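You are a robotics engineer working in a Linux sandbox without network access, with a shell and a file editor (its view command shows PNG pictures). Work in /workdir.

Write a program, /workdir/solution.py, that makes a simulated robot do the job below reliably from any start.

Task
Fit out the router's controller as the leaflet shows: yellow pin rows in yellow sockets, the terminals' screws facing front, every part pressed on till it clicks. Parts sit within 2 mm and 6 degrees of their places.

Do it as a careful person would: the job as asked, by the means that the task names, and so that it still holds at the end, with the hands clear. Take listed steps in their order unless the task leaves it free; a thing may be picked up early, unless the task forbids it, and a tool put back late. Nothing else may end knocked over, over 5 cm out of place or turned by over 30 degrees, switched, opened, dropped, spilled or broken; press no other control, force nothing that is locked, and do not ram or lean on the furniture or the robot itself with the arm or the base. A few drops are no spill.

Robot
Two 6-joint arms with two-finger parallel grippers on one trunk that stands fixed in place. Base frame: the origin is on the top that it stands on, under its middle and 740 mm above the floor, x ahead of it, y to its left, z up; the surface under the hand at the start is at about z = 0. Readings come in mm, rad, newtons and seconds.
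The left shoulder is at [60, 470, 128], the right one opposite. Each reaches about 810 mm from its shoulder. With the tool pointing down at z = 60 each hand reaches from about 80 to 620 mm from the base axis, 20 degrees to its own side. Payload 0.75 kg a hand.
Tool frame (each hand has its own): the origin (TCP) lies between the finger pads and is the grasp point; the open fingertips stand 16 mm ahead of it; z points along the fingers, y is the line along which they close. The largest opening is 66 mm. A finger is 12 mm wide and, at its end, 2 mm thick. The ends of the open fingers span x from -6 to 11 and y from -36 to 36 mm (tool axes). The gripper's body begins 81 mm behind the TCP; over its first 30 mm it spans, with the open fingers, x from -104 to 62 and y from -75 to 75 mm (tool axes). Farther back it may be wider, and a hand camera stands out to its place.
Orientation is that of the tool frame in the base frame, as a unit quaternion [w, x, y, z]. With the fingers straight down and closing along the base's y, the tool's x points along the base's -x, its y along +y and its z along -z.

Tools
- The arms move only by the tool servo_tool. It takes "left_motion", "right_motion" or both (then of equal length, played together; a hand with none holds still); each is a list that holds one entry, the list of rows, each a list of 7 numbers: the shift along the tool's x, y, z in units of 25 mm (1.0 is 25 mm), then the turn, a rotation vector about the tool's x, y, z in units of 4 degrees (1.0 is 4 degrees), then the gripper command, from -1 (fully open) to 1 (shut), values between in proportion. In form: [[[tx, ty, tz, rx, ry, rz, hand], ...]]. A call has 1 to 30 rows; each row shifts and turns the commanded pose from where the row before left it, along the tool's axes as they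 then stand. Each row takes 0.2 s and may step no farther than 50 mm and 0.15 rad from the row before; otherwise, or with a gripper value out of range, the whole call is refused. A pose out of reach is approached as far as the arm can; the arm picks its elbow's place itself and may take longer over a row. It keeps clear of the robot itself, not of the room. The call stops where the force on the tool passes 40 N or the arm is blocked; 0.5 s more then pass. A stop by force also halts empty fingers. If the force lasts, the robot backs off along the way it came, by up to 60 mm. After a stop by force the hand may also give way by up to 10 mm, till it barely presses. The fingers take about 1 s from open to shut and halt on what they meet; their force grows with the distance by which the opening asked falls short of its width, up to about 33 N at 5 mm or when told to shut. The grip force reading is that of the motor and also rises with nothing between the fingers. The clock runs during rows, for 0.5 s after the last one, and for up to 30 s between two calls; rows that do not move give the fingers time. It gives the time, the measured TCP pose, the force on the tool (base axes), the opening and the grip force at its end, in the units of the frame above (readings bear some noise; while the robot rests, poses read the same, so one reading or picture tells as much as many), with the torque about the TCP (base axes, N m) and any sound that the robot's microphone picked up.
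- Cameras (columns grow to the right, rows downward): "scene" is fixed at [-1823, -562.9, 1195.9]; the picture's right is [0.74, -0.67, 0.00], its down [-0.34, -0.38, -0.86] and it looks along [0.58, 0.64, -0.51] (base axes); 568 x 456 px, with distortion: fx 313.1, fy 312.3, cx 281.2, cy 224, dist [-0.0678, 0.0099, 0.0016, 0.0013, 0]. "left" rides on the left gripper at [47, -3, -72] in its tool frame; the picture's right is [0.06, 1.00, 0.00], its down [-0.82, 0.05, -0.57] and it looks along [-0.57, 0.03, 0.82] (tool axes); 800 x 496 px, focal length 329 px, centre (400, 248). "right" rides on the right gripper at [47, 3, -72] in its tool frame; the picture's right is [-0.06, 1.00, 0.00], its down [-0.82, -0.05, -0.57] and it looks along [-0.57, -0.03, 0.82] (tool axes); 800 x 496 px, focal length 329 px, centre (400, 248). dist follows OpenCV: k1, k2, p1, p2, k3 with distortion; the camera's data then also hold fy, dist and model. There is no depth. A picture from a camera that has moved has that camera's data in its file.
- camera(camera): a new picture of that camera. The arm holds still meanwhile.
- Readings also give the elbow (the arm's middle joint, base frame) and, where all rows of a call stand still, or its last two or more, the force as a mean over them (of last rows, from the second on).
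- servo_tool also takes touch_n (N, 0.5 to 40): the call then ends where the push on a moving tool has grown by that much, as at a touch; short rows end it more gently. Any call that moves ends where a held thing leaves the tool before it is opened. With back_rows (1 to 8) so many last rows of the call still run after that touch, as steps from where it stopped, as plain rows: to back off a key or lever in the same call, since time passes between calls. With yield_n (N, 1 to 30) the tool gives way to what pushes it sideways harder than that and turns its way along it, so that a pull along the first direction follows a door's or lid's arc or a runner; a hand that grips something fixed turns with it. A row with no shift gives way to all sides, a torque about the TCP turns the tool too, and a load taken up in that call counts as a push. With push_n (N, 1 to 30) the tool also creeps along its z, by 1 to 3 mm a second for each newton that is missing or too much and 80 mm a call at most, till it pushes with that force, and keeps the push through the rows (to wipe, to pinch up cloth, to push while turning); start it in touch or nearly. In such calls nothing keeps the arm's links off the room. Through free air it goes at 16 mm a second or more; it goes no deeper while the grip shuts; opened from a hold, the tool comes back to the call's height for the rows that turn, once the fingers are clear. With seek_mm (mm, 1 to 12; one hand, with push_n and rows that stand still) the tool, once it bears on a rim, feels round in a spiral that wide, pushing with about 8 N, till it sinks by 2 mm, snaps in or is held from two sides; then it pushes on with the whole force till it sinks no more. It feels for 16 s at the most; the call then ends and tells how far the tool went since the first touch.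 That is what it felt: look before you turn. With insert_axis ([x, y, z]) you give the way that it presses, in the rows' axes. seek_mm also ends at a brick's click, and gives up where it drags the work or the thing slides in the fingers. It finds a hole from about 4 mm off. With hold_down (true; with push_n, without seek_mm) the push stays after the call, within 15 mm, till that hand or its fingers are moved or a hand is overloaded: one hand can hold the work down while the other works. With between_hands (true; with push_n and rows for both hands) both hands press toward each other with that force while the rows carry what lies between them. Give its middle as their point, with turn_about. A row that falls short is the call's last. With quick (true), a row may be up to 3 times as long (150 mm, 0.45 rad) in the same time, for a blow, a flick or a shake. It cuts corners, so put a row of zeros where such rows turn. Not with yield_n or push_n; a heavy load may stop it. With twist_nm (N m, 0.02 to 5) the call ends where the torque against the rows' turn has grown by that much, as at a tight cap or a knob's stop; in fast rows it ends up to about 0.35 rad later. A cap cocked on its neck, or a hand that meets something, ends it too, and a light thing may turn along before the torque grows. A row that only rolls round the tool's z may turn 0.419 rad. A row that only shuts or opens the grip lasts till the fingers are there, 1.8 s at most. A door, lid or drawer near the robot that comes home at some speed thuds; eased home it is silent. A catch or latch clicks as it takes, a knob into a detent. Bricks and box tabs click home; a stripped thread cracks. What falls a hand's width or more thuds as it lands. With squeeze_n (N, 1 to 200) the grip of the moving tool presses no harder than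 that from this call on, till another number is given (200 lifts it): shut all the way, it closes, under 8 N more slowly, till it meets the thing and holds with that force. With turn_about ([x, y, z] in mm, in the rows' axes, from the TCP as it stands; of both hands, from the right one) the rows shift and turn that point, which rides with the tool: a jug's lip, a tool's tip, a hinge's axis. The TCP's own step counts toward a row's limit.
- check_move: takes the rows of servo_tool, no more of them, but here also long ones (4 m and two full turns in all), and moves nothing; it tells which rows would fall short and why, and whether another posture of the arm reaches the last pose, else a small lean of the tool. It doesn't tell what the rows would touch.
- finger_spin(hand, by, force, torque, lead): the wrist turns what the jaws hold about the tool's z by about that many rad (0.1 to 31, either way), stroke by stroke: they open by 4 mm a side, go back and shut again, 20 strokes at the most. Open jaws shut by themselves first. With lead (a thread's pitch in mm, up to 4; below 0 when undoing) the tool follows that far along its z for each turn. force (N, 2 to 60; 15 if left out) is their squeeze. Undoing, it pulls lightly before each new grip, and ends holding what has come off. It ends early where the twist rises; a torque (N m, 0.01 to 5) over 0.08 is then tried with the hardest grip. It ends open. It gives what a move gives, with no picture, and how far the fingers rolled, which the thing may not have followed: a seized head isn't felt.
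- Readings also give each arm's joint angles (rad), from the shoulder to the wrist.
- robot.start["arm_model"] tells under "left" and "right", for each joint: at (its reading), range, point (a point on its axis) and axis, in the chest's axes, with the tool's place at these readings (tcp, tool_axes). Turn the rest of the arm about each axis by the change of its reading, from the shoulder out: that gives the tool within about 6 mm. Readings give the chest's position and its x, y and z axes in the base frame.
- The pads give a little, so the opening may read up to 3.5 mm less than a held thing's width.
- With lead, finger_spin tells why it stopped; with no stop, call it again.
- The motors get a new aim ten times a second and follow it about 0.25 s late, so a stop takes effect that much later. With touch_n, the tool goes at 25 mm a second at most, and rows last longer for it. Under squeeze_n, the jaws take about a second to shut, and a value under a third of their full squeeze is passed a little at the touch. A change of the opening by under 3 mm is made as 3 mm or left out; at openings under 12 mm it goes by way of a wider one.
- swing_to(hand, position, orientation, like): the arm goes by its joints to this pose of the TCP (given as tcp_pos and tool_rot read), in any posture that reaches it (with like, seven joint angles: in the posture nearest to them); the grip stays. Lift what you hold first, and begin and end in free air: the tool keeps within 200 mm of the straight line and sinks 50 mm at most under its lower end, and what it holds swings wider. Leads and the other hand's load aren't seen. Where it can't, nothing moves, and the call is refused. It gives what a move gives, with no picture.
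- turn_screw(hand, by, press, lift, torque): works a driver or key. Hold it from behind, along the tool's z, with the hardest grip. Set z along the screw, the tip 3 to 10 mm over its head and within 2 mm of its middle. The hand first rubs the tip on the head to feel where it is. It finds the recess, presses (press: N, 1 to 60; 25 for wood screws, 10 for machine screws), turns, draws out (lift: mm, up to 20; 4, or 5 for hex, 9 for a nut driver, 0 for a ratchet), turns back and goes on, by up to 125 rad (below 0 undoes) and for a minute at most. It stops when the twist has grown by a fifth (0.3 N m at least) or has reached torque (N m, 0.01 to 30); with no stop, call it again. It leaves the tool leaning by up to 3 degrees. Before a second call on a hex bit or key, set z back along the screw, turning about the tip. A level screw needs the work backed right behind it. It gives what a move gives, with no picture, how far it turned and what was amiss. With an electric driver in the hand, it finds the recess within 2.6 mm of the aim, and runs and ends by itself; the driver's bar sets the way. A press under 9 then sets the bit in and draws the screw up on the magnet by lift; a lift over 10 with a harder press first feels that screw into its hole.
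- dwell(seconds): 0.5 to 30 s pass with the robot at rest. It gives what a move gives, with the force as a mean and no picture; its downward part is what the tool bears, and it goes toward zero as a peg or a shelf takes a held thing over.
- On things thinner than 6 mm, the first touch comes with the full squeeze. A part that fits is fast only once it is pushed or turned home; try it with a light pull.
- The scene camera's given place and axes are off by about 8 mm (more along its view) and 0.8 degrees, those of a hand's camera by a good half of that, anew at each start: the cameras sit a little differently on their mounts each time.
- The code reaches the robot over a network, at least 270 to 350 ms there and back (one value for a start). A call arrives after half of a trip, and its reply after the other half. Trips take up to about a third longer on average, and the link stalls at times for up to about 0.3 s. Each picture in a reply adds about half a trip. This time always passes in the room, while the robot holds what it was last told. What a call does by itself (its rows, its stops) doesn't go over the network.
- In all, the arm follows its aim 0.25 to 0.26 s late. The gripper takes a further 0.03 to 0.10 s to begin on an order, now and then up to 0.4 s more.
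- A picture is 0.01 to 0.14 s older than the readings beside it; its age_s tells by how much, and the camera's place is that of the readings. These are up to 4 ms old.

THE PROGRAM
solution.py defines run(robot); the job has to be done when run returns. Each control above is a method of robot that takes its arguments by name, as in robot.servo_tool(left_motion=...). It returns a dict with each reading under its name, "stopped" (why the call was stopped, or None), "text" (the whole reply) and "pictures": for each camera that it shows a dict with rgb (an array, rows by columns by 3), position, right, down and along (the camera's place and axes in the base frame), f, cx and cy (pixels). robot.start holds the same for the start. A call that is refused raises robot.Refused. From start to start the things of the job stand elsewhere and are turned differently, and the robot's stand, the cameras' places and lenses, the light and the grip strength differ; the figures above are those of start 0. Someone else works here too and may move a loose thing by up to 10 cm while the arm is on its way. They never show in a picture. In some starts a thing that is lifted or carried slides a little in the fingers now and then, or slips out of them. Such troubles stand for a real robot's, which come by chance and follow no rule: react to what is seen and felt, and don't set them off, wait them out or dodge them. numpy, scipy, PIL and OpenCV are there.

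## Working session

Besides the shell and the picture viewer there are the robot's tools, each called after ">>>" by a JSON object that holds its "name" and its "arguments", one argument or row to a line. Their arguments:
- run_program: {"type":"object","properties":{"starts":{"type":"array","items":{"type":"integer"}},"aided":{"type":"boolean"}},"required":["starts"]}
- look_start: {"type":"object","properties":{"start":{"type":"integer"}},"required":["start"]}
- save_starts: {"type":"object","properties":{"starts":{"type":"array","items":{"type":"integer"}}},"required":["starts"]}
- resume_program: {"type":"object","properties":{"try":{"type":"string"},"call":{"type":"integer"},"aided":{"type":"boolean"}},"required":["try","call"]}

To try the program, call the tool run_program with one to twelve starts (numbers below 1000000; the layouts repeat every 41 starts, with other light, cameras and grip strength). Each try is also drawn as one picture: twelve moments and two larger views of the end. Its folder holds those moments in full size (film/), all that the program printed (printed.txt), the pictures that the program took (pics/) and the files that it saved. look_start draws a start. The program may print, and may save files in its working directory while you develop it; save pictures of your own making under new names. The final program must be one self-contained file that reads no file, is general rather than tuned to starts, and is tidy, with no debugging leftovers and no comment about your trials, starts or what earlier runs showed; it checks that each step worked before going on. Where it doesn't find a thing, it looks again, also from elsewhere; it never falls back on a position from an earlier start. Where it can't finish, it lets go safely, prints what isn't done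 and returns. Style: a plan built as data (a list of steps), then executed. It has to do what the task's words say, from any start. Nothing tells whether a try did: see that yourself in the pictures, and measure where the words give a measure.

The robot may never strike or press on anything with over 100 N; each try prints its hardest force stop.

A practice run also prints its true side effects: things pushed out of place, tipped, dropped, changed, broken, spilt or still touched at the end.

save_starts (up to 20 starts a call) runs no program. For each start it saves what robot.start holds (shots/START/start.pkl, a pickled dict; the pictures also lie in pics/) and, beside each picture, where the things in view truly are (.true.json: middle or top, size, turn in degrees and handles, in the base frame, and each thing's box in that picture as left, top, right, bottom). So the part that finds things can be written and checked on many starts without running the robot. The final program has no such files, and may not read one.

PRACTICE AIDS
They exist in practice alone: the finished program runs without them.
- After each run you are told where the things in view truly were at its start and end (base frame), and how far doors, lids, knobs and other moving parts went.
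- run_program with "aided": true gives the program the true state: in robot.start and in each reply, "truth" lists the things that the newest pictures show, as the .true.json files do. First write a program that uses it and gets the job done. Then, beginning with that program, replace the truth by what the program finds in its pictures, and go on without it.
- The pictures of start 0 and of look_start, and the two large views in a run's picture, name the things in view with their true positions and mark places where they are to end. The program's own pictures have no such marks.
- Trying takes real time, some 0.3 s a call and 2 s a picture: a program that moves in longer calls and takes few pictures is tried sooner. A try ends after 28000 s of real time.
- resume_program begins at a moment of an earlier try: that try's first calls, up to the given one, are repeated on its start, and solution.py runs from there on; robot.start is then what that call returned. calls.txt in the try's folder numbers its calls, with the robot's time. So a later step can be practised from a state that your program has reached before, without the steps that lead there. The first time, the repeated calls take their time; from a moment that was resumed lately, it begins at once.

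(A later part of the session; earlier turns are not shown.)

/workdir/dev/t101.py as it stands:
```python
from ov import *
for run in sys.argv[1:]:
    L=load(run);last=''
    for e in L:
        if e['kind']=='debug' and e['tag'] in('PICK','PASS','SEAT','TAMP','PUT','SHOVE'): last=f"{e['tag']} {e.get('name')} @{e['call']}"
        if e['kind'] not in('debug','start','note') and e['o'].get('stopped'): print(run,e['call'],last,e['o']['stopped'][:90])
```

```bash
cd /workdir/dev; cat src/k_cell.py src/m_plan.py src/x_run.py
```

```text
# ---------------------------------------------------------------- looking and moving

SURVEY = [(430, 280, 280, 0, 0), (300, 250, 280, 0, 0), (170, 250, 280, 0, -8),
          (220, 300, 260, -150, 0), (260, 170, 250, -80, 0)]  # the left hand's x, y, z, turn and tilt
SEARCH = [np.array([x, y, 0.]) for x in (70, 260, 460) for y in (-380, -190, 0, 190, 380)]
RINGS = np.array([rz(a) @ [radius, 0, 0] for radius, pitch in ((0, 360), (5, 60), (10, 30)) for a in range(0, 360, pitch)])
UPRIGHT = np.cos(np.radians(7))
EDGE_ON = 6.  # a hand's own camera tells little about a part that is thinner than this
ALONG_PADS = np.array([1, 0, 1, 0, 1, 0])  # the ways in which a part can shift and turn between the fingers
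ASSEMBLY = Shape(board_pieces() + [(*p[:2], p[2] + 16, p[3], p[4] + 41.2, *p[5:]) for p in cover_pieces()], 2.5)


def along(T, covariance):
    """A covariance given in a frame's own axes, in the outer ones."""
    B = np.kron(np.eye(2), T[:3, :3])
    return B @ covariance @ B.T


class Cell:
    """The robot at its table: gets its hands to places and finds things."""

    def __init__(self, robot):
        self.scene = Scene()
        self.arms = {side: Arm(robot, side, self.scene.calibration) for side in SHOULDER}
        self.planner = Planner(self.scene, self.arms)
        self.searched = []
        for side, arm in self.arms.items():
            arm.partner = self.arms[OTHER[side]]

    def look(self, arm, masking=True):
        shot = arm.shoot()
        shot.develop(self.scene.greys[arm.side])
        self.scene.place(shot, arm.partner.bodies(arm.partner.q) if masking else NOTHING)
        return shot

    def park(self, arm):
        if gap(arm.tool, home(arm.side))[0] > 25:
            self.travel(arm, home(arm.side), False)

    def travel(self, arm, goal, make_way=True):
        """Take an arm through free air to a tool pose or to joint readings."""
        q = goal if goal.ndim == 1 else self.scene.calibration.joints(arm.side, goal)
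        if q is None:
            raise Trouble(f'the {arm.side} arm does not reach')
        if make_way:
            self.park(arm.partner)
        if not arm.sure:
            arm.settle()
        for via in self.planner.route(arm, q):
            arm.sweep(via)

    def overlook(self, arm, rise):
        """One hand's pictures of the table; they also show its camera's colour cast and its place on the hand."""
        scene, side, shots = self.scene, arm.side, []
        sign = np.sign(SHOULDER[side][1])
        for x, y, z, yaw, tilt in SURVEY:
            self.travel(arm, inverse(side, pose(rz(sign * yaw) @ ry(-tilt) @ DOWN, (x - rise, sign * y, z + rise))))
            shots.append(arm.shoot())
            DEBUG('survey', shots[-1])
        self.park(arm)
        scene.greys[side] = table_grey([shot.rgb for shot in shots])
        for shot in shots:
            shot.develop(scene.greys[side])
        scene.mounts[side] = fit_fingers(np.max([shot.image for shot in shots], 0), arm.mount, arm.opening)[0]
        return shots

    def survey(self):
        """Look the table over with both hands, again from higher up if need be; calibrate the arms and find the parts."""
        scene, shots = self.scene, []
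        for rise in (0, 25, 50):
            try:
                for arm in sorted(self.arms.values(), key=lambda arm: -abs(arm.tool[1, 3])):
                    self.travel(arm, shift(z=15) @ home(arm.side), False)
                shots += [shot for arm in self.arms.values() for shot in self.overlook(arm, rise)]
            except Trouble as trouble:
                print(f'Looking again: {trouble}.')
                continue
            scene.calibrate(shots)
            if scene.fixture('board') is not None:
                break
        else:
            raise Trouble('the board is not in sight')
        scene.find_leaflet(shots)
        for shot in shots:
            scene.notice(shot)
        DEBUG('surveyed', None, scene=scene)

    def scanned(self, kind, point):
        """The directions from which a place has been looked at for the sake of one kind of part."""
        return [line for other, place, line in self.searched if other is kind and norm(place - point) < 40]

    def scan(self, kind, point, least):
        """Look for parts around a point, from a new direction."""
        try:
            arm, q, line = self.planner.view(point, (250, 320), self.scanned(kind, point))
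        except Trouble:
            return self.searched.append((kind, point, UP))
        self.searched.append((kind, point, line))
        arm.width = WIDEST
        self.travel(arm, q)
        shot = self.look(arm)
        self.scene.notice(shot, least)
        DEBUG('search', shot, scene=self.scene)

    def find(self, kind):
        """The likeliest loose part of a kind; if none is known, the table is searched, from where one was last missed."""
        missed = [part.centre * [1, 1, 0] for part in self.scene.mistaken if part.kind is kind][-1:]
        origin = (missed or [[260, 0, 0]])[0]
        for _ in range(2 * len(SEARCH)):
            if self.scene.loose(kind):
                return min(self.scene.loose(kind), key=lambda part: part.failures - part.trust)
            self.scan(kind, min(missed + SEARCH, key=lambda at: (len(self.scanned(kind, at)), norm(at - origin))), .25)
        raise Trouble(f'no {kind.name} is to be found')

    def observe(self, part, lines):
        """Bring a hand to where it has a good view of a part, from a direction that is not among these yet."""
        nearest = 235 if part.kind.name == 'cover' else 150
        arm, q, line = self.planner.view(part.centre, (nearest, nearest + 50, nearest + 120), lines, part)
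        lines.append(line)
        arm.width = WIDEST
        self.travel(arm, q)
        return arm

    def examine(self, part):
        """Look closely at a part, from other sides if need be, till its pose is certain."""
        scene, kind, lines, keyed = self.scene, part.kind, [], 'terminal' in part.kind.name
        part.trust = part.facing = 0.
        for _ in range(4):
            shot = self.look(self.observe(part, lines))
            seen = scene.locate(kind, shot, part.centre, part.T, 4)
            DEBUG('examine', shot, kind=kind, seen=seen, before=part.T)
            if seen.trust > max(part.trust - .1, .4):
                if keyed and gap(seen.T @ pose(rz(180)), part.T)[1] < 20:
                    seen.T = seen.T @ pose(rz(180))
                part.facing *= gap(seen.T, part.T)[1] < 20
                part.update(seen)
                if keyed:
                    part.face(shot)
                    DEBUG('facing', None, facing=part.facing)
            if part.trust > .62 and (part.facing > 1 or not keyed):
                break
            if part.trust == 0 and seen.trust < .1 * len(lines):
                break
        if part.trust == 0:
            scene.forget(part)
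        for neighbour in scene.loose():
            if neighbour is not part and norm(neighbour.centre - part.centre) < 75 and neighbour.distance > 200:
                seen = scene.locate(neighbour.kind, shot, neighbour.centre, neighbour.T)
                if seen.trust > .45:
                    neighbour.update(seen)
        scene.notice(shot, .42)
        if part not in scene.parts:
            raise Trouble(f'the {kind.name} is not where it was')
        if part.T[2, 2] > UPRIGHT:
            part.T = nudge(part.T, np.r_[0, 0, 0, lean(part.T)], part.centre)

    def refind(self, arm, shot, covariance, others, swings=True):
        """A sighting of a held part that may have slid, or swung about the line between the fingertips."""
        seen = self.scene.follow(arm.part, shot, covariance, 5, others)
        if seen.trust < .4 and swings:
            turns = [rot(np.radians(a) * arm.tool[:3, 1]) for a in range(-90, 91, 6)]
            swung = self.scene.follow(arm.part, shot, covariance, 14, others, turns)
            seen = swung if swung.trust > max(seen.trust + .15, .3) else seen
        return seen

    def inspect(self, arm, shot=None, others=NOTHING, fresh=False):
        """Measure how a freshly taken part sits in the fingers; later, change that only if it has clearly slid or swung."""
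        part, shot = arm.part, shot or self.look(arm, masking=False)
        part.T, points = shot.tool @ arm.hold, part.kind.hull.reshape(-1, 3)
        turn = np.array([1, 1.5, 1]) * (.4 if part.T[2, 2] > UPRIGHT else 1)
        firm = along(shot.tool, spread([.6, .4, .6], turn) if fresh else spread(.03, .1))
        seen = Sighting(part.kind, shot, part.T, firm, None, others, 4)
        loose = along(shot.tool, spread([1, .4, 1], [1, 5, 1])) + spread([0, 0, 2], 0)
        slid = self.refind(arm, shot, loose, others, arm.opening > EDGE_ON)
        moved = norm(shot.pixels(apply(slid.T, points)) - shot.pixels(apply(seen.T, points))).max()
        if moved > 2 and slid.edges > seen.edges + .05 and slid.score > seen.score + .12 * abs(seen.score):
            seen, fresh = slid, True
        DEBUG('inspect', shot, kind=part.kind, seen=seen, before=part.T, px=moved)
        if seen.trust < .15 and (fresh or max(seen.match, seen.edges) < .5) and arm.opening > EDGE_ON:
            raise Trouble(f'the {part.kind.name} is not in the hand as expected')
        if fresh:
            part.T, arm.hold = seen.T, inv(shot.tool) @ seen.T

    def sight_board(self, shot, part, board):
        """Fit the board to a picture that shows a part at it: its pose, and the bodies on it that may hide the part."""
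        scene = self.scene
        rest = [other for other in scene.parts if other is not part]
        covers = [other for other in rest if other.seat and other.kind.name == 'cover']
        hulls = np.concatenate([other.hull for other in scene.parts if other not in covers])
        shape, fits = ASSEMBLY if covers else BOARD, []
        for aside in RINGS @ shot.camera[:3, :3].T:
            fits.append(shot.fit(shape, board, spread(3, 1), (10, 7, 5, 3, 2, 2), hulls, shift(*aside) @ board))
            if fits[-1][2] > .55:
                break
        DEBUG('board', shot, T=max(fits, key=lambda found: found[2])[0], before=board, edges=max(found[2] for found in fits), covered=bool(covers))
        board, _, edges = max(fits, key=lambda found: found[2])
        if edges < .35:
            raise Trouble('the board is not clearly seen')
        fixed = board @ inv(scene.fixture('board'))
        alike = [apply(fixed, other.hull) for other in rest if set(other.kind.colours) & set(part.kind.colours)]
        shot.plain[scene.board_mask(shot, part.kind, board) | shot.covered(np.concatenate([NOTHING] + alike), 3)] = .08
        return board, np.concatenate([apply(board, BOARD_HULL)] + [apply(fixed, other.hull) for other in rest if other.seat])

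    def post(self, arm):
        """Bring the other hand to where it sees the held part and the board from the side; None if it can't get there."""
        try:
            watcher, q, _ = self.planner.view(arm.part.centre - 8 * UP, (190, 230, 270, 320), [], arm.part, arm)
            watcher.width = WIDEST
            self.travel(watcher, q, False)
        except Trouble:
            return None
        return watcher

    def witness(self, watcher, arm, board):
        """Put a hold right by what the other hand sees, mainly along the holding hand's own line of sight."""
        part, shot = arm.part, self.look(watcher, masking=False)
        hand = apply(arm.tool, np.concatenate([finger_outline(arm.opening + 1), HAND_BODY]))
        self.scene.place(shot, hand)
        there, others = self.sight_board(shot, part, self.scene.fixture('board'))
        across = there @ inv(board)
        self.scene.place(shot, apply(across, hand))
        part.T = across @ part.T
        covariance = spread([.4 if arm.opening > EDGE_ON else 1.5, .3, 2], [1, 4, 1])
        seen = self.refind(arm, shot, along(arm.tool @ pose(ry(-28)), covariance), others, arm.opening < EDGE_ON)
        DEBUG('witness', shot, kind=part.kind, seen=seen, before=part.T)
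        if seen.trust > (.25 if arm.opening < EDGE_ON else .4):
            change = unstep(inv(across @ arm.tool) @ seen.T @ inv(arm.hold))
            arm.hold = step(change * (ALONG_PADS if arm.opening < EDGE_ON else 1)) @ arm.hold
        part.T = arm.tool @ arm.hold

    def gauge(self, arm, option, board, watcher):
        """The board's pose as an arm has to take it, and how far the held part's lower corners are from their places."""
        part = arm.part
        part.T = arm.tool @ arm.hold
        if part.kind.name != 'cover' or not watcher:
            shot = self.look(arm)
            board, others = self.sight_board(shot, part, board)
            if arm.opening > EDGE_ON or not watcher:
                self.inspect(arm, shot, others)
        if watcher:
            self.witness(watcher, arm, board)
        miss = apply(inv(board @ option.seat.T) @ part.T, part.kind.foot) - apply(option.twin, part.kind.foot)
        DEBUG('gauge', None, miss=miss.mean(0), worst=norm(miss[:, :2]).max(), tilt=np.ptp(miss[:, 2]))
        return board, miss

    def check(self, arm, part):
        """How far a part in its socket is above its place, and its slope along its x and y; None if it isn't seen there."""
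        scene, shot, middle = self.scene, self.look(arm), part.kind.shape.middle
        part.T = scene.goal(part.socket)
        try:
            board, others = self.sight_board(shot, part, scene.fixture('board'))
        except Trouble:
            return None
        ideal = part.T = board @ part.socket.seat.T @ part.socket.twin
        seen = scene.follow(part, shot, spread([.25, .25, 3], [4, 4, 1]), 4, others)
        DEBUG('check', shot, kind=part.kind, seen=seen, before=part.T)
        part.T, stands = scene.goal(part.socket), inv(ideal) @ seen.T
        moved = apply(stands, middle) - middle
        return np.r_[moved[2], stands[2, :2]] if seen.trust > .3 and norm(moved[:2]) < 2.5 else None


# ---------------------------------------------------------------- the plan, in the leaflet's order

PLAN = [
    ('look the table over', Fitter.survey, []),
    ('fit the stepper drivers', Fitter.fit, ['driver']),
    ('fit the processor module', Fitter.fit, ['module']),
    ('fit the relay', Fitter.fit, ['relay']),
    ('fit the fuse', Fitter.fit, ['fuse']),
    ('fit the motor terminals', Fitter.fit, ['motor terminal']),
    ('fit the power terminal', Fitter.fit, ['power terminal']),
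    ('check the parts on the board', Fitter.review, []),
    ('fit the cover', Fitter.fit, ['cover']),
    ('fit the fan', Fitter.fit, ['fan']),
    ('fit the speed knob', Fitter.fit, ['knob']),
]


def run(robot):
    fitter, steps = Fitter(robot), list(PLAN)
    try:
        while steps:
            name, action, arguments = steps[0]
            action(fitter, *arguments)
            print(f'Done: {name}.')
            steps.pop(0)
    except MISHAPS as trouble:
        print(f'Giving up: {trouble}.')
    fitter.withdraw()
    if steps:
        print('Not done: ' + ', '.join(name for name, _, _ in steps) + '.')
```

```bash
cd /workdir/dev; cat src/i_arm.py; cat head.txt; cat src/e9.py e9.py 2>/dev/null | head -80; ls /workdir /workdir/runs 2>/dev/null | tail -30
```

```text
# ---------------------------------------------------------------- the arms

SAG = np.array([0, 3.3, 2.2, 0, 0, 0]) * 1e-3
STIFFNESS = np.array([145., 225., 280., 53., 70., 36.])
BAND, BAND_PER_LOAD = np.array([1.4, 7.5, 4.5, .9, 1.5, 0]) * 1e-3, np.array([0, 1.4, 0, 0, 0, 0]) * 1e-3
WIGGLE = np.outer([-1, 1, -1, 1, 0], np.radians([0, 0, 0, 0, 0, 1.4]))
SIGNS = {'left': np.array([-1, 1, 1, -1, 1, -1]), 'right': np.ones(6)}
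WIDEST = 66.


class Trouble(Exception):
    """A step did not work out."""


MISHAPS = (Trouble, ValueError, cv2.error)  # the last two come of a picture to which nothing can be fitted


def eased(rows):
    """Shares of a way that takes so many rows at full speed, starting and ending gently."""
    count = int(np.ceil(rows)) + 2
    speed = np.minimum(np.minimum(np.arange(1, count + 1) / 2, np.arange(count, 0, -1) ** 1.5 / 6), 1)
    return np.cumsum(speed) / speed.sum()


class Arm:
    """One arm: its joint readings q, the aim that its motors were given, and the part that it holds.

    Friction keeps a joint still while its aim is within a band, so moves lead by that much and then let up.
    Very small steps are not passed on to the motors, so the last rows of a move also wiggle the wrist a little.
    """

    def __init__(self, robot, side, calibration):
        self.robot, self.side, self.calibration = robot, side, calibration
        self.q = self.opening = self.part = self.hold = self.partner = None
        self.bias, self.band, self.clicks = np.zeros(6), BAND.copy(), 0
        self.read(robot.start)
        self.aim, self.sure, self.width = self.q, False, WIDEST
        self.mount = inv(forward(side, self.q)) @ camera_pose(robot.start['pictures'][side])

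    @property
    def tool(self):
        return self.calibration.tool(self.side, self.q)

    @property
    def grasp(self):
        return Grasp(inv(self.hold), self.opening + 1)

    def bodies(self, q, opening=None):
        """Forearm, hand and load at these readings."""
        _, points, _ = chain(self.side, self.calibration.true_joints(self.side, q))
        hand = [hand_corners(round(opening or max(self.width, self.opening)))]
        if self.part:
            hand.append(apply(self.hold, self.part.kind.hull))
        forearm = beam(points[2], points[3], 42)
        return np.concatenate([[forearm], apply(self.calibration.tool(self.side, q), np.concatenate(hand))])

    def neutral(self, q):
        """The aim at which the motors just bear the arm's weight at these readings."""
        return q - SAG * weight_torques(self.side, q) + self.bias

    def friction(self, loads):
        return self.band + BAND_PER_LOAD * np.abs(loads)

    def read(self, reply):
        """The joint readings are rounded more coarsely than the tool's place, which therefore refines them."""
        q = np.delete(reply[self.side + '_joint angles'], 2) * SIGNS[self.side]
        tool, points, axes = chain(self.side, q)
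        J = np.cross(axes, tool[:3, 3] - points)
        self.q = q + J @ np.linalg.solve(J.T @ J + 1e4 * EYE, reply[self.side + '_tcp_pos'] - tool[:3, 3])
        self.opening = reply[self.side + '_opening']
        self.listen(reply)
        if self.part:
            self.part.T = self.tool @ self.hold

    def listen(self, reply):
        self.clicks += any(word in str(reply.get('heard')) for word in ('snap', 'click'))

    def shoot(self):
        reply = self.robot.camera(camera=self.side)
        picture = reply['pictures'][self.side]
        self.listen(reply)
        self.q = inverse(self.side, camera_pose(picture) @ inv(self.mount))
        return Shot(self.side, self.q, self.opening, picture['rgb'][::-1, ::-1])

    def settle(self):
        """In free air, make the motors' aim known again."""
        self.bias = np.zeros(6)
        aim = self.neutral(self.q)
        T = forward(self.side, aim)
        try:
            self.read(self.robot.swing_to(hand=self.side, position=T[:3, 3].tolist(),
                                          orientation=np.roll(Rotation.from_matrix(T[:3, :3]).as_quat(), 1).tolist(),
                                          like=np.insert(aim * SIGNS[self.side], 2, 0).tolist()))
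        except self.robot.Refused:
            return
        self.aim, self.sure = aim, True

    def send(self, aims):
        rows, T = [], forward(self.side, self.aim)
        for aim in aims:
            goal = forward(self.side, aim)
            mm, deg = gap(T, goal)
            for left in range(int(max(mm / 49, deg / 8.4)) + 1, 0, -1):
                x = unstep(inv(T) @ goal) / left
                rows.append(np.r_[x[:3] / 25, np.degrees(x[3:]) / 4, 1 - 2 * self.width / WIDEST].tolist())
                T = T @ step(x)
        for first in range(0, len(rows), 30):
            try:
                reply = self.robot.servo_tool(**{self.side + '_motion': [rows[first:first + 30]]})
                self.read(reply)
            except self.robot.Refused:
                reply = {'stopped': 'refused'}
            if reply['stopped'] or any('out of reach' in key for key in reply):
                for arm in (self, self.partner):  # a stop resets the aims of both arms
                    arm.aim, arm.sure = arm.neutral(arm.q), False
                raise Trouble(f'the {self.side} arm was held up')
        self.aim = aims[-1]

    def follow(self, way, free=True):
        """Go through joint readings, one for each row; in free air, learn from where the joints come to rest."""
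        aims, before, sense = [], self.q, np.zeros(6)
        for q in way:
            moved = np.abs(q - before) > 5e-4
            sense, before = np.where(moved, np.sign(q - before), sense), np.where(moved, q, before)
            aims.append(self.neutral(q) + sense * self.friction(weight_torques(self.side, q)))
        aims = np.array(aims + aims[-1:] * 2 + [self.neutral(way[-1]) if free else aims[-1]] * 2)
        if free or not self.part or self.part.kind.shape.radius < 30:
            aims[-len(WIGGLE):] += WIGGLE
        self.send(aims)
        DEBUG('follow', None, miss=way[-1] - self.q, sense=sense, free=free, bias=self.bias.copy(), band=self.band.copy(), arm=self.side, q=self.q)
        if free and (not self.sure or np.abs(way[-1] - self.q)[:5].max() > .02):
            self.settle()
        elif free:
            miss = np.clip(way[-1] - self.q, -6e-3, 6e-3)
            self.bias += .35 * miss
            self.band[1:3] = np.clip(self.band + .15 * miss * sense, 0, 2 * BAND)[1:3]

    def sweep(self, goal):
        """Go to these readings with all joints turning evenly."""
        poses = [forward(self.side, q) for q in np.linspace(self.q, goal, 9)]
        mm, deg = 8 * np.max([gap(a, b) for a, b in zip(poses, poses[1:])], 0)
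        self.follow([self.q + t * (goal - self.q) for t in eased(max(mm / 44, deg / 7.8))])

    def slide(self, T, free=True):
        """Bring the tool to a pose in a straight line; slowly if it is to touch something."""
        here = self.tool
        mm, deg = gap(here, T)
        way = [self.calibration.joints(self.side, blend(here, T, t)) for t in eased(max(mm / (12 if free else 3), deg / 6))]
        if any(q is None for q in way):
            raise Trouble(f'the {self.side} arm does not reach')
        self.follow(way, free)

    def press(self, force, point, way=(0, 0, 0)):
        """Push straight down on a point with about this force (N) and let up at once, as a long push drives a part too deep.

        The hand goes a little way meanwhile.
        """
        _, points, axes = chain(self.side, self.q)
        torques = np.cross(axes, point - points) @ -UP / 1000
        q = self.calibration.joints(self.side, shift(*way) @ self.tool)
        if q is None:
            raise Trouble(f'the {self.side} arm does not reach')

        def aim(push):
            lead = np.sign(push) * self.friction(weight_torques(self.side, q) - push * torques) * (np.arange(6) == 1)
            return self.neutral(q) + torques * push / STIFFNESS + lead

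        self.send([self.aim + t * (aim(force) - self.aim) for t in (.5, .85, 1, 1)] + [aim(min(force, 2))] * 2)

    def grip(self, width):
        self.width = float(np.clip(width, 0, WIDEST))
        self.send([self.aim])
"""Fit out the router's controller as its leaflet shows, with two arms and their hand cameras.

Both hands first look the table over, which also calibrates the arms. Each part is then examined closely, picked up,
passed to the other hand if it has to be turned upright, guided onto its socket by sight and pressed till it clicks.
"""
import os,sys,traceback
def run(robot):
    robot=Rec(robot)
    if 'RESUME' in globals():
        COUNTER[0]=RESUME[1];fitter=restore(robot,pickle.load(open(f'/workdir/runs/{RESUME[0]}/snaps.pkl','rb'))[RESUME[1]])
    else: fitter=Fitter(robot)
    CELL.append(fitter);steps=list(PLAN[1:]);t0=time.time();bad=''
    try:
        try:
            if 'RESUME' in globals():
                if RECOVER: fitter.recover()
                steps=steps[RESUME[2]:RESUME[3]]
            else: fitter.survey()
            while steps:
                name,action,arguments=steps[0];action(fitter,*arguments);print(f'Done: {name}.');steps.pop(0)
        except MISHAPS as trouble:
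            print(f'Giving up: {trouble}.')
        fitter.withdraw()
        if steps: bad='Not done: ' + ', '.join(name for name, _, _ in steps) + '.';print(bad)
    except BaseException: bad='CRASH';print('CRASH',traceback.format_exc())
    finally: save();print('calls',COUNTER[0],'real',round(time.time()-t0),'cpu',round(time.process_time()));print(' '*3000+'.'+bad[:60])
039_start87
040_start26
040_start27
040_start28
040_start29
040_start30
040_start31
041_start27
041_start28
041_start29
041_start31
041_start55
041_start62
042_start31
042_start67
042_start68
042_start69
042_start70
042_start72
043_start110
043_start111
043_start31
043_start69
043_start70
043_start71
044_start32
044_start33
044_start34
044_start35
044_start36
```

```bash
cd /workdir; for s in 33 36; do echo == $s; cat runs/044_start$s/printed.txt | cut -c1-160 | head -50; done; cat dev/src/a_geo.py | sed -n 1,129p | grep -n "def \|^[A-Z]" | head -60
```

```text
== 33
Done: look the table over.
Backing off: the left arm was held up.
Backing off: the left arm was held up.
Backing off: the left arm was held up.
Backing off: the left arm was held up.
The driver has slipped out of the fingers.
Backing off: the driver is not where it was.
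Backing off: the driver is not as expected.
Backing off: the driver is not as expected.
Backing off: the driver is not as expected.
Backing off: the driver is not where it was.
Done: fit the stepper drivers.
Backing off: the module is not where it was.
Done: fit the processor module.
Done: fit the relay.
Done: fit the fuse.
Done: fit the motor terminals.
Done: fit the power terminal.
Done: check the parts on the board.
Done: fit the cover.
Done: fit the fan.
Done: fit the speed knob.
== 36
Done: look the table over.
Backing off: the hands cannot meet.
Backing off: the hands cannot meet.
Backing off: the hands cannot meet.
Backing off: the hands cannot meet.
Backing off: the hands cannot meet.
Backing off: the hands cannot meet.
Done: fit the stepper drivers.
Done: fit the processor module.
Done: fit the relay.
Done: fit the fuse.
Done: fit the motor terminals.
Done: fit the power terminal.
Done: check the parts on the board.
Done: fit the cover.
Done: fit the fan.
Done: fit the speed knob.
10:EYE = np.eye(3)
11:UP = np.array([0., 0., 1.])
12:DOWN = np.diag([-1., 1., -1.])
15:def rot(v):
19:def rotvec(R):
23:def rx(deg):
27:def ry(deg):
31:def rz(deg):
35:def pose(R=EYE, p=(0, 0, 0)):
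42:def shift(x=0., y=0., z=0.):
46:def inv(T):
50:def step(x):
54:def unstep(T):
58:def apply(T, P):
62:def norm(v):
66:def unit(v):
70:def gap(A, B):
75:def blend(A, B, t):
79:def square_up(R):
86:SHOULDER = {'left': np.array([60., 470., 128.]), 'right': np.array([60., -470., 128.])}
87:UPPER, FORE, HAND = np.array([60., 0., 300.]), 300., 199.8
90:def about_z(a):
95:def about_y(a):
100:def chain(side, q):
114:def forward(side, q):
118:def inverse(side, T):
```

```bash
cd /workdir/dev; cat sub.py mk.sh res.sh final.sh s.sh chk.py t105.py | cut -c1-220; cat src/g_calibration.py
```

```text
def sub(f,a,b,n=1):
    p=f'/workdir/dev/src/{f}.py';s=open(p).read();assert s.count(a)>=1,(f,a);open(p,'w').write(s.replace(a,b) if n==0 else s.replace(a,b,n))
def between(f,a,b,new):
    p=f'/workdir/dev/src/{f}.py';s=open(p).read();i=s.index(a);j=s.index(b,i) if b else len(s);open(p,'w').write(s[:i]+new+s[j:])
#!/bin/bash
# mk.sh experiment.py : sources + recorder + experiment
cd /workdir/dev; cat src/[a-w]_*.py rec.py "$@" > ../solution.py; python3 -m py_compile ../solution.py && wc -l ../solution.py; rm -rf ../__pycache__
#!/bin/bash
# res.sh RUN call firststep laststep [recover]
cd /workdir/dev; echo "RESUME=('$1',$2,$3,$4);RECOVER=${5:-0}" > /tmp/resume.py; ./mk.sh /tmp/resume.py e9.py
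#!/bin/bash
cd /workdir/dev; cat head.txt src/[a-x]_*.py | grep -v '^ *DEBUG(' > ../solution.py; python3 -m py_compile ../solution.py; rm -rf ../__pycache__; cp ../solution.py final_solution.py; python3 lint.py ../solution.py; wc ..
#!/bin/bash
python3 chk.py $1; python3 sm.py $1 | sed -E 's/ \[[a-z]{3} -?[0-9.]+ [0-3]\]//g; s/ !calls.*//; s/ ok / /g; s/\[-?[0-9]+,-?[0-9]+,-?[0-9]+\]\/[0-9]+//' | grep -v -E '^[0-9]+ [a-z]+ [lr] ([0-9]+pass )?[0-9]+seat (g[0-6] 
# chk.py RUN : last truth of every seat (aided logs), relative to the surveyed board shifted by the mean miss
from dv import *
import os
for d in sorted(glob.glob(f'/workdir/runs/{sys.argv[1]}*')):
    L=pickle.load(open(d+'/log.pkl','rb'));S=[e for e in L if e['kind']=='debug' and e['tag']=='surveyed']
    if not S: S=[pickle.loads(list(pickle.load(open(d+'/snaps.pkl','rb')).values())[0])]
    c=Calibration();c.marks=S[0]['marks'];B=c.mark('board');last={}
    for e in L:
        o=e.get('o')
        if isinstance(o,dict) and isinstance(o.get('truth'),list):
            for t in o['truth']:
                p=apply(inv(B),np.array(t['centre']))
                for i,s in enumerate(SEATS):
                    if s.kind.name in t['name'] and norm(p[:2]-s.T[:2,3])<9 and p[2]<70: last[i]=(p[:2]-s.T[:2,3],t)
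    m=np.median([v[0] for v in last.values()],0) if last else 0;yaw=np.degrees(np.arctan2(B[1,0],B[0,0]))
    print(os.path.basename(d),np.round(m,1),' '.join(f"{SEATS[i].kind.name[:3]}:"+(f"{norm(last[i][0]-m):.0f}/{(last[i][1]['yaw']+90-yaw+180)%360-180:.0f}/{last[i][1]['tilt']}/{last[i][1]['foot_top_z'][1]:.0f}" if i in l
# draw lines x=const on the table in the far survey shot, with the calibrated camera
from ov import *
import json
def DEBUG(*a,**k): pass
c=pickle.loads(next(iter(pickle.load(open('/workdir/runs/041_start27/snaps.pkl','rb')).values())));M={s:c['arms'][s]['mount'] for s in SHOULDER}
ims=[]
for run in sys.argv[1:]:
    d='/workdir/runs/'+run+'/pics/'
    F=sorted((f for f in glob.glob(d+'*.png') if '/000_' not in f),key=lambda f:int(f.split('/')[-1].split('_')[0]))
    def mk(f):
        side=f[:-4].split('_')[-1];p=json.load(open(f[:-4]+'.json'));return Shot(side,inverse(side,camera_pose(p)@inv(M[side])),66.,cv2.imread(f)[::-1,::-1,::-1])
    shots=[mk(f) for f in F[:10]];sc=Scene()
    for side in SHOULDER:
        ss=[s for s in shots if s.side==side];sc.greys[side]=table_grey([s.rgb for s in ss])
        for s in ss: s.develop(sc.greys[side])
        sc.mounts[side]=fit_fingers(np.max([s.image for s in ss],0),M[side],66.)[0]
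    sc.calibrate(shots);sc.find_leaflet(shots);bx=sc.fixture('board')[0,3];print(run,sc.fixture('board')[:3,3],d6(sc.leaflet))
    for s in (shots[0],shots[5]):
        o=bgr(s.image,.8).copy()
        for dx in (400,450,500):
            for p in s.pixels(np.array([[bx+dx,y,0] for y in range(-900,900,25)])): cv2.circle(o,(int(p[0]),int(p[1])),2,(0,255*(dx!=450),255),-1)
        ims.append(o)
out('o',ims,2)


# ---------------------------------------------------------------- calibration

def weight_torques(side, q):
    """What the arm's own weight loads each joint with (N m)."""
    tool, points, axes = chain(side, q)
    s, e, w = points[[0, 2, 3]]
    masses = np.array([.8, .8, .67])[:, None]
    centres = np.array([s + .68 * (e - s), e + .58 * (w - e), w + 70 * tool[:3, 2] - 15 * tool[:3, 0]])
    beyond = np.arange(6)[:, None] <= [1, 3, 5]
    moments = np.cross(centres - points[:, None], -9.81e-3 * masses * UP)
    return np.einsum('jmk,jk,jm->j', moments, axes, beyond)


class Calibration:
    """Where the hands truly are for given readings, fitted to all sightings of things that lie still on the table.

    Each arm has six joint offsets, six joint sags and a small shift and turn of the hand on the wrist.
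    """
    USUAL = np.r_[np.zeros(9), .025, .025, np.zeros(7)]
    SPREAD = np.r_[[.035] * 6, 1e-4, .004, .004, .015, .015, .015, [.6] * 3, [.004] * 3]

    def __init__(self):
        self.terms = {side: self.USUAL.copy() for side in SHOULDER}
        self.marks, self.sightings = {}, []

    def true_joints(self, side, q):
        return q + self.terms[side][:6] + self.terms[side][6:12] * weight_torques(side, q)

    def tool(self, side, q):
        return forward(side, self.true_joints(side, q)) @ step(self.terms[side][12:])

    def joints(self, side, T):
        """The readings at which the tool truly has this pose, or None."""
        q = inverse(side, T @ inv(step(self.terms[side][12:])))
        if q is None:
            return None
        reading = q
        for _ in range(2):
            reading = reading + q - self.true_joints(side, reading)
        return reading

    def mark(self, name):
        x, y, turn = self.marks[name]
        return pose(about_z(turn), (x, y, 0))

    def note(self, name, shape, shot, T, covariance):
        self.marks.setdefault(name, np.r_[T[:2, 3], np.arctan2(T[1, 0], T[0, 0])])
        self.sightings.append((name, shape.middle, shot.side, shot.q, weight_torques(shot.side, shot.q),
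                               inv(shot.tool) @ T, np.linalg.inv(4 * covariance + spread(.4, .08))))

    def solve(self, rounds=2):
        names = list(self.marks)
        arms = {side: slice(18 * i, 18 * i + 18) for i, side in enumerate(self.terms)}
        marks = {name: slice(36 + 3 * i, 39 + 3 * i) for i, name in enumerate(names)}
        firm = np.r_[self.SPREAD ** -2, self.SPREAD ** -2, np.full(3 * len(names), 1e-4)]
        for _ in range(rounds):
            H = np.diag(firm)
            b = firm * np.concatenate([self.USUAL - x for x in self.terms.values()] + [np.zeros(3 * len(names))])
            for name, middle, side, q, load, relative, weight in self.sightings:
                terms = self.terms[side]
                tool, points, axes = chain(side, q + terms[:6] + terms[6:12] * load)
                seen, R = tool @ step(terms[12:]) @ relative, tool[:3, :3].T
                miss, at = offset(seen, self.mark(name), middle), apply(seen, middle)
                by_joint = np.c_[np.cross(axes, at - points), axes]
                J = np.zeros((len(b), 6))
                J[arms[side]] = np.r_[by_joint, by_joint * load[:, None], np.c_[R, 0 * R],
                                      np.c_[np.cross(R, at - tool[:3, 3]), R]]
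                J[marks[name]] = -np.eye(6)[[0, 1, 5]]
                weighted = J @ weight / (1 + np.sqrt(miss @ weight @ miss) / 4)
                H, b = H + weighted @ J.T, b - weighted @ miss
            change = np.linalg.solve(H, b)
            for side in arms:
                self.terms[side] += change[arms[side]]
            for name in marks:
                self.marks[name] += change[marks[name]]
```

```bash
cd /workdir/dev; python3 t101.py 044_start33 | cut -c1-200; cat t99.py | cut -c1-250; cat src/d_models.py | sed -n 1,141p | cut -c1-170
```

```text
from ov import *
L,d,S=entries(sys.argv[1])
for e in L:
    if e['kind'] not in('debug','start','note') and int(sys.argv[2])<=e['call']<=int(sys.argv[3]):
        o=e['o'];side='left' if 'left_motion' in e['args'] or e['args'].get('camera')=='left' or e['args'].get('hand')=='left' else 'right'
        print(e['call'],e['kind'][:5],side[0],o.get(side+'_tcp_pos'),'F',o.get(side+'_force'),'op',o.get(side+'_opening'),o.get('stopped'),o.get('heard'),[(t['name'][:6],t['centre']) for t in o.get('truth',[]) if len(sys.argv)>4 and sys.argv[4] in t[


# ---------------------------------------------------------------- the kit (board frame: x away from the robot, y left)

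def board_pieces():
    pieces = [box('board', 0, 0, 123.9, 189.9, 4.4, 10), box('teal', 0, 0, 133.5, 199.4, 0, 4.4),
              box('teal', 0, 0, 59.3, 228, 0, 2.5), box('black', -5, -41, 6.3, 21.1, 10, 18.1),
              box('metal', -5, -74, 11.8, 11.8, 10, 21.5), disc('metal', -5, -74, 4.45, 21.5, 44.9),
              disc('metal', -5, -74, 3, 44.9, 57.6)]
    for y in (46, 0, -46):
        pieces += [box('yellow', 34, y + 6.35, 23, 4.1, 10, 18.1), box('black', 34, y - 6.35, 23, 4.1, 10, 18.1),
                   disc('metal', 34, y, 2.85, 10, 15.9)]
    for side, colour in ((-1, 'yellow'), (1, 'black')):
        pieces += [box(colour, -5 + side * 7.62, 8, 4.1, 40.8, 10, 18.1),
                   box('black', -5, 66 + side * 7.62, 15.3, 4.1, 10, 18.1)]
        for x in (-21, 53):
            pieces += [disc('gold', x, side * 91, 3.9, 10, 41.2), disc('gold', x, side * 91, 2.1, 41.2, 47.1)]
    for y, long, colour in ((68, 24.35, 'green'), (24, 24.35, 'green'), (-20, 24.35, 'green'), (-66, 18.35, 'orange')):
        pieces.append(box(colour, -55.2, y, 1.8, long, 10, 18.6))
        for side in (-1, 1):
            pieces += [box(colour, -50, y + side * (long / 2 - .9), 12.2, 1.8, 10, 18.6),
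                       box(colour, -44.8, y + side * (long / 4 + 1.03), 1.8, long / 2 - 2.06, 10, 18.6)]
    return pieces


def pin_rows(along, spacing, length, top, colours):
    """Two headers with their pins, running along x or y."""
    pieces = []
    for side, colour in zip((1, -1), colours):
        for material, long, wide, z in ((colour, length, 2.55, (6.1, top)), ('pins', length - 1.7, .8, (0, 6.1))):
            pieces.append(box(material, 0, side * spacing, long, wide, *z) if along == 'x'
                          else box(material, side * spacing, 0, wide, long, *z))
    return pieces


def driver_pieces():
    return (pin_rows('x', 6.35, 20.1, 8.6, ('yellow', 'black'))
            + [box('purple', 0, 0, 20.25, 15.3, 8.6, 10.17), box('yellow', 0, 7.1, 20.1, 1.1, 10.17, 10.5),
               box('metal', 0, 0, 14.2, 11.1, 10.17, 13.2), box('shade', 0, 0, 13, 10.9, 13.2, 13.3)]
            + [box('metal', i * 3.23, 0, 1.28, 11.1, 13.2, 21.96) for i in range(-2, 3)]
            + [box('shade', i * 3.21, 0, 1.34, 10.9, 13.2, 21.85) for i in range(-2, 3)])


def module_pieces():
    return (pin_rows('y', 7.62, 38.1, 8.8, ('black', 'yellow'))
            + [box('red', 0, 0, 17.9, 44.2, 8.8, 10.27), box('yellow', -8.1, 0, 1.8, 38.1, 10.27, 10.95),
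               box('metal', 0, -4.4, 13.1, 23.2, 10.27, 15.9), box('metal', 0, 18.1, 7.35, 8, 10.27, 14.4)])


def relay_pieces():
    return pin_rows('x', 7.62, 12.6, 9.3, ('black', 'black')) + [box('blue', 0, 0, 15.7, 19.85, 9.2, 24.05)]


def fuse_pieces():
    return ([box('yellow', 0, 0, 4, 19, 6.6, 16.85), box('yellow', 0, 0, 5.1, 19.1, 16.85, 19)]
            + [box('metal', 0, side * 4.6, .5, 5.3, 0, 6.6) for side in (-1, 1)])


def terminal_pieces(colour, length, screws):
    pieces = [box(colour, 0, 0, 11.85, length, 8.25, 21.85), box(colour, 0, 0, 7.6, length - 2.85, 0, 8.25),
              box(colour, 2.7, 0, 5.4, 2.3, 0, 8.25)]
    for y in screws:
        pieces += [box('black', 0, y, 4.2, 3.2, 21.8, 21.9), box('screw', -5.95, y, .3, 2.7, 13.8, 16.5)]
    return pieces


def cover_pieces():
    pieces = [box('cream', 0, 0, 87.9, 195.9, 0, 3), disc('hole', 0, 0, 16.9, 2.9, 3.05),
              disc('hole', -21, -74, 5.1, 2.9, 3.05)]
    for side in (-1, 1):
        pieces += [box('cream', side * 21.9, 0, 2.8, 46.6, 3, 14.9), box('cream', 0, side * 21.9, 46.6, 2.8, 3, 14.9)]
        pieces += [disc('hole', x, side * 91, 2.25, 2.9, 3.05) for x in (-37, 37)]
    return pieces


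class Kind:
    """One sort of part: its shape, the boxes it may be gripped on (with a cost for each axis) and the boxes it fills.

    It is spotted by a patch of its colours of at least the given area (mm2); vivid is how well its colours
    stand out at best. twins are the turns about its upright axis after which it fits its place as well.
    """

    def __init__(self, name, pieces, colours, area, vivid, pads, hull, twins=(0,), stands=False):
        self.name, self.colours, self.area, self.vivid, self.stands = name, colours, area, vivid, stands
        self.shape = Shape(pieces, max(1.2, np.max([piece[5:] for piece in pieces]) / 33))
        self.pads = [(axis, block(*extents), cost) for extents, costs in pads for axis, cost in costs.items()]
        self.hull = np.array([block(*extents) for extents in hull])
        self.twins = [pose(rz(a)) for a in twins]
        self.foot = self.hull[self.hull[..., 2] < .1]


def slab(length, width, bottom, top, y=0.):
    return (-length / 2, length / 2), (y - width / 2, y + width / 2), (bottom, top)


def terminal(name, colour, length, screws):
    body = slab(12, length, 8.2, 22)
    return Kind(name, terminal_pieces(colour, length, screws), (colour,), 70, .7, [(body, EITHER)],
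                [body, slab(10.8, length - 2.85, 0, 8.2)])


EITHER, ACROSS_X = {0: 0, 1: 0}, {0: 0}
HEATSINK, DRIVER_PCB = slab(14.2, 11.1, 10.2, 22), slab(20.3, 15.3, 6.1, 10.2)
CAN, MODULE_PCB = slab(13.1, 23.2, 10.3, 16, -4.4), slab(18, 44.3, 6.1, 10.3)
RELAY_BODY, FUSE_BODY, COLLAR = slab(15.6, 19.7, 9.2, 24), slab(5.1, 19.1, 6.6, 19), slab(46.6, 46.6, 3, 15)
FAN_BODY, KNOB_BODY = slab(40, 40, 0, 28), slab(20, 20, 0, 18)
KINDS = {kind.name: kind for kind in [
    Kind('module', module_pieces(), ('red',), 60, .4,
         [(CAN, ACROSS_X), (MODULE_PCB, ACROSS_X), (slab(18, 44.3, 8.8, 10.3), {1: 0})],
         [CAN, MODULE_PCB, slab(7.4, 8, 10.3, 14.4, 18.1), slab(16, 36.4, 0, 6.1)]),
    Kind('knob', [disc('red', 0, 0, 10, 0, 16.2), disc('red', 0, 0, 8.8, 16.2, 17.9)], ('red',), 100, .7,
         [(KNOB_BODY, ACROSS_X)], [KNOB_BODY], range(0, 360, 30), True),
    Kind('relay', relay_pieces(), ('blue',), 90, .6, [(RELAY_BODY, EITHER)],
         [RELAY_BODY, slab(12.6, 17.8, 0, 9.2)], (0, 180)),
    terminal('motor terminal', 'green', 22.7, (-7.58, -2.53, 2.53, 7.58)),
    terminal('power terminal', 'orange', 16.9, (-3.53, 3.53)),
    Kind('fuse', fuse_pieces(), ('yellow',), 90, .6, [(FUSE_BODY, EITHER)], [FUSE_BODY, slab(1, 14.5, 0, 6.6)], (0, 180)),
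    Kind('driver', driver_pieces(), ('purple', 'yellow', 'gold'), 25, .3, [(HEATSINK, {0: 1.2, 1: 0}), (DRIVER_PCB, EITHER)],
         [HEATSINK, DRIVER_PCB, slab(18.6, 13.5, 0, 6.1)]),
    Kind('fan', [box('black', 0, 0, 39.7, 39.7, 0, 27.7), disc('cream', 0, 0, 7.7, 27.6, 27.8)], ('black',), 500, .4,
         [(FAN_BODY, EITHER)], [FAN_BODY], (0, 90, 180, 270), True),
    Kind('cover', cover_pieces(), ('cream',), 3000, .45, [(COLLAR, EITHER)], [COLLAR, slab(88, 196, 0, 3)], stands=True),
]}

BOARD = Shape(board_pieces(), 2.)
MAT = Shape([box('mat', 0, 0, 170, 190, 0, 10), box('black', 0, -63, 7, 22, 10, 17)], 4.)
SHEET = Shape([box('cream', 0, 0, 1, 420, 0, 297)], 8.)
SHEET_LEAN = pose(ry(27))


class Seat:
    """Where a part's origin is on the board when it is pressed home, and how far above that it first touches."""

    def __init__(self, kind, x, y, z, entry):
        self.kind, self.T, self.entry = KINDS[kind], shift(x, y, z), entry


SEATS = [*(Seat('driver', 34, y, 12, 6.5) for y in (46, 0, -46)),
         Seat('module', -5, 8, 12, 6.5), Seat('relay', -5, 66, 12, 6.5), Seat('fuse', -5, -41, 11.5, 7),
         *(Seat('motor terminal', -50, y, 10.7, 8.2) for y in (68, 24, -20)), Seat('power terminal', -50, -66, 10.7, 8.2),
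         Seat('cover', 16, 0, 41.2, 6), Seat('fan', 16, 0, 44.2, 12), Seat('knob', -5, -74, 46, 12)]Traceback (most recent call last):
  File "/workdir/dev/t101.py", line 3, in <module>
    L=load(run);last=''
  File "/workdir/dev/lv.py", line 9, in load
    def load(r): return pickle.load(open(glob.glob(f'/workdir/runs/{r}*/log.pkl')[0],'rb'))
                                         ~~~~~~~~~~~~~~~~~~~~~~~~~~~~~~~~~~~~~~~~^^^
IndexError: list index out of range
```

```bash
cd /workdir/dev; cp -r src /tmp/src_044; cat rec.py | cut -c1-240 | head -70; cat dv.py ov.py | cut -c1-200 | head -40
```

```text
# ---- dev recorder
import pickle, time
LOG=[];COUNTER=[0]
class Rec:
    def __init__(s,robot): s.r=robot; s.start=robot.start; s.Refused=robot.Refused; LOG.append(dict(kind='start',o={k:v for k,v in robot.start.items() if k!='pictures'}))
    def __getattr__(s,n):
        f=getattr(s.r,n)
        def g(**k):
            if CELL: SNAPS[COUNTER[0]]=snapshot(CELL[0])
            t=time.time(); o=f(**k); COUNTER[0]+=1
            LOG.append(dict(kind=n,args=k,o={a:b for a,b in o.items() if a!='pictures'},real=time.time()-t,call=COUNTER[0],cpu=time.process_time())); return o
        return g
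def note(**k): LOG.append(dict(kind='note',**k))
def save(): pickle.dump(LOG,open('log.pkl','wb'));pickle.dump(SNAPS,open('snaps.pkl','wb'))
CELL=[];SNAPS={}
def snapshot(c):
    sc=c.scene
    return pickle.dumps(dict(terms=sc.calibration.terms,marks=sc.calibration.marks,scene={k:v for k,v in vars(sc).items() if k not in('calibration','parts','mistaken')},
        parts=[{**vars(p),'kind':p.kind.name,'seat':SEATS.index(p.seat) if p.seat else None,'socket':(SEATS.index(p.socket.seat),p.socket.twin) if p.socket else None} for p in sc.parts],
        arms={s:{**{k:v for k,v in vars(a).items() if k not in('robot','calibration','partner')},'part':sc.parts.index(a.part) if a.part in sc.parts else None} for s,a in c.arms.items()}))
def restore(robot,blob):
    d=pickle.loads(blob);c=Fitter.__new__(Fitter);c.searched=[];sc=c.scene=Scene();sc.calibration.terms=d['terms'];sc.calibration.marks=d['marks'];vars(sc).update(d['scene']);c.arms={}
    for v in d['parts']:
        p=Part.__new__(Part);vars(p).update(v);p.kind=KINDS[v['kind']];p.seat=None if v['seat'] is None else SEATS[v['seat']];sc.parts.append(p);p.tamps=v.get('tamps',0);p.snags=v.get('snags',0);p.socket=None
        k=v.get('socket') or (p.seat and (v['seat'],inv(sc.fixture('board')@p.seat.T)@p.T))
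        if k: p.socket=Option(0,0,Grasp(EYE,0),0);p.socket.seat,p.socket.twin=SEATS[k[0]],k[1]
    for s,v in d['arms'].items():
        a=c.arms[s]=Arm.__new__(Arm);vars(a).update(v);a.robot=robot;a.calibration=sc.calibration;a.part=None if v['part'] is None else sc.parts[v['part']]
    for s,a in c.arms.items(): a.partner=c.arms[OTHER[s]]
    c.planner=Planner(sc,c.arms);return c
def f6(T): return np.r_[T[:3,3],np.degrees(rotvec(T))].round(1).tolist()
def DEBUG(tag,shot,**k):
    e=dict(kind='debug',tag=tag,call=COUNTER[0]);txt=''
    if shot is not None: e.update(side=shot.side,q=shot.q,opening=shot.opening,tool=shot.tool,camera=shot.camera,bodies=shot.bodies)
    for a,b in k.items():
        if a=='seen': e.update(T=b.T,trust=b.trust);txt+=f' trust {b.trust:.2f} share {b.share:.2f}'
        elif a=='kind': e['name']=b.name;txt+=' '+b.name
        elif a=='scene':
            e.update(mounts=b.mounts,greys=b.greys,terms={s:x.copy() for s,x in b.calibration.terms.items()},marks={s:x.copy() for s,x in b.calibration.marks.items()},leaflet=b.leaflet,parts=[(p.kind.name,p.T,p.trust) for p in b.parts])
            txt+=f" board {b.calibration.marks['board'].round(2)} "+' '.join(f'{p.kind.name[:3]}{p.centre.round().astype(int).tolist()}{p.trust:.2f}' for p in b.parts).replace(', ',',')
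        else:
            e[a]=b
            if a not in('before','T','covariance'): txt+=f' {a} {np.round(b,2).tolist() if isinstance(b,(float,np.ndarray,np.floating)) else b}'
    if 'before' in e:
        F=shot.tool if tag in('inspect','close_in') else np.eye(4);m=KINDS[e['name']].shape.middle if 'name' in e else np.zeros(3);x=offset(e['T'],e['before'],m)
        txt+=f" moved {np.r_[x[:3]@F[:3,:3],np.degrees(x[3:]@F[:3,:3])].round(1).tolist()}"
    LOG.append(e)
    if tag not in('survey','follow'): print(COUNTER[0],tag+txt,flush=True)
import sys,pickle,glob,time
for f in sorted(glob.glob('/workdir/dev/src/[a-w]_*.py')): exec(compile(open(f).read(),f,'exec'))
from lv import load,rgb,tile
np.set_printoptions(precision=2,suppress=True,linewidth=200)
def qR(q): return Rotation.from_quat([q[1],q[2],q[3],q[0]]).as_matrix()
def tcp(o,side): return pose(qR(o[side+'_tool_rot']),o[side+'_tcp_pos'])
def d6(T): return np.r_[T[:3,3],np.degrees(rotvec(T))]
def pic(e): return e['pic'] if 'pic' in e else list(e['o']['pictures'].values())[0]
def bgr(im,g=1): return (255*np.clip(im[:,:,::-1]/255,0,1)**g).astype(np.uint8)
NOB=Solids([])
def draw(im,items,camera,sc=4,pad=10,blockers=NOB,g=.8,txt='',crop=True):
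    E=[visible_edges(sh,T,camera,blockers,clear=.4)[1] for sh,T in items];uv=np.concatenate(E)
    if crop:
        sh,T=items[0];p=project(apply(inv(camera)@T,sh.points));c=(p.min(0)+p.max(0))/2;r=np.ptp(p,axis=0).max()/2+pad if crop is True else crop
        if sc is None: sc=130/r
        x0,y0=c-r;n=int(2*r*sc);o=cv2.warpAffine(bgr(im,g),np.array([[sc,0,-x0*sc],[0,sc,-y0*sc]]),(n,n),flags=cv2.INTER_CUBIC)
    else: x0=y0=0;o=cv2.warpAffine(bgr(im,g),np.array([[sc,0,0.],[0,sc,0]]),(int(800*sc),int(496*sc)),flags=cv2.INTER_LINEAR)
    for u,v in (uv-[x0,y0])*sc: cv2.circle(o,(int(round(u)),int(round(v))),0 if sc<2.5 else 1,(255,255,0),-1)
    cv2.putText(o,txt,(3,14),0,.45,(0,255,255),1);return o
def out(name,ims,cols): cv2.imwrite(f'/tmp/v/{name}.png',tile(ims,cols))
def session(run):
    "shots of a log, with mounts from the fingers"
    L=load(run);S=[];mounts={}
    for side in ('left','right'):
        P=[(i,e) for i,e in enumerate(L) if e['kind']=='camera' and e['side']==side]
        I=[rgb(e)[::-1,::-1] for i,e in P[:5]];g=table_grey(I);M=inv(tcp(P[0][1]['last'],side))@camera_pose(pic(P[0][1]))
        M=NOMINAL[side]
        im=cv2.GaussianBlur((np.max(I,0)*128./g).astype(np.float32),(0,0),.6);m,C,q=fit_fingers(im,M,P[0][1]['last'][side+'_opening']);mounts[side]=(m,C)
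        for i,e in P:
            s=Shot(side,inverse(side,camera_pose(pic(e))@inv(M)),e['last'][side+'_opening'],rgb(e)[::-1,::-1]);s.develop(g);s.place(forward(side,s.q),m);s.i=i;s.e=e;s.grey=g;S.append(s)
    return S,mounts
NOMINAL={'right':pose(square_up(np.array([[.0598,.8166,-.5741],[-.9982,.0489,-.0345],[0,.5751,.8181]])),(47.3,2.8,-71.9)),'left':pose(square_up(np.array([[-.0579,.8157,-.5756],[-.9983,-.0476,.0331],[0
def DEBUG(*a,**k): pass
def raw_shots(run,tags=None):
    L=load(run);S=[];sc=Scene()
    for side in ('left','right'):
        P=[(i,e) for i,e in enumerate(L) if e['kind']=='camera' and e['side']==side]
        I=[rgb(e)[::-1,::-1] for i,e in P[:5]];g=table_grey(I);M=NOMINAL[side]
        im=cv2.GaussianBlur((np.max(I,0)*128./g).astype(np.float32),(0,0),.6);m,C,q=fit_fingers(im,M,P[0][1]['last'][side+'_opening']);sc.mounts[side]=m
        for i,e in P:
```

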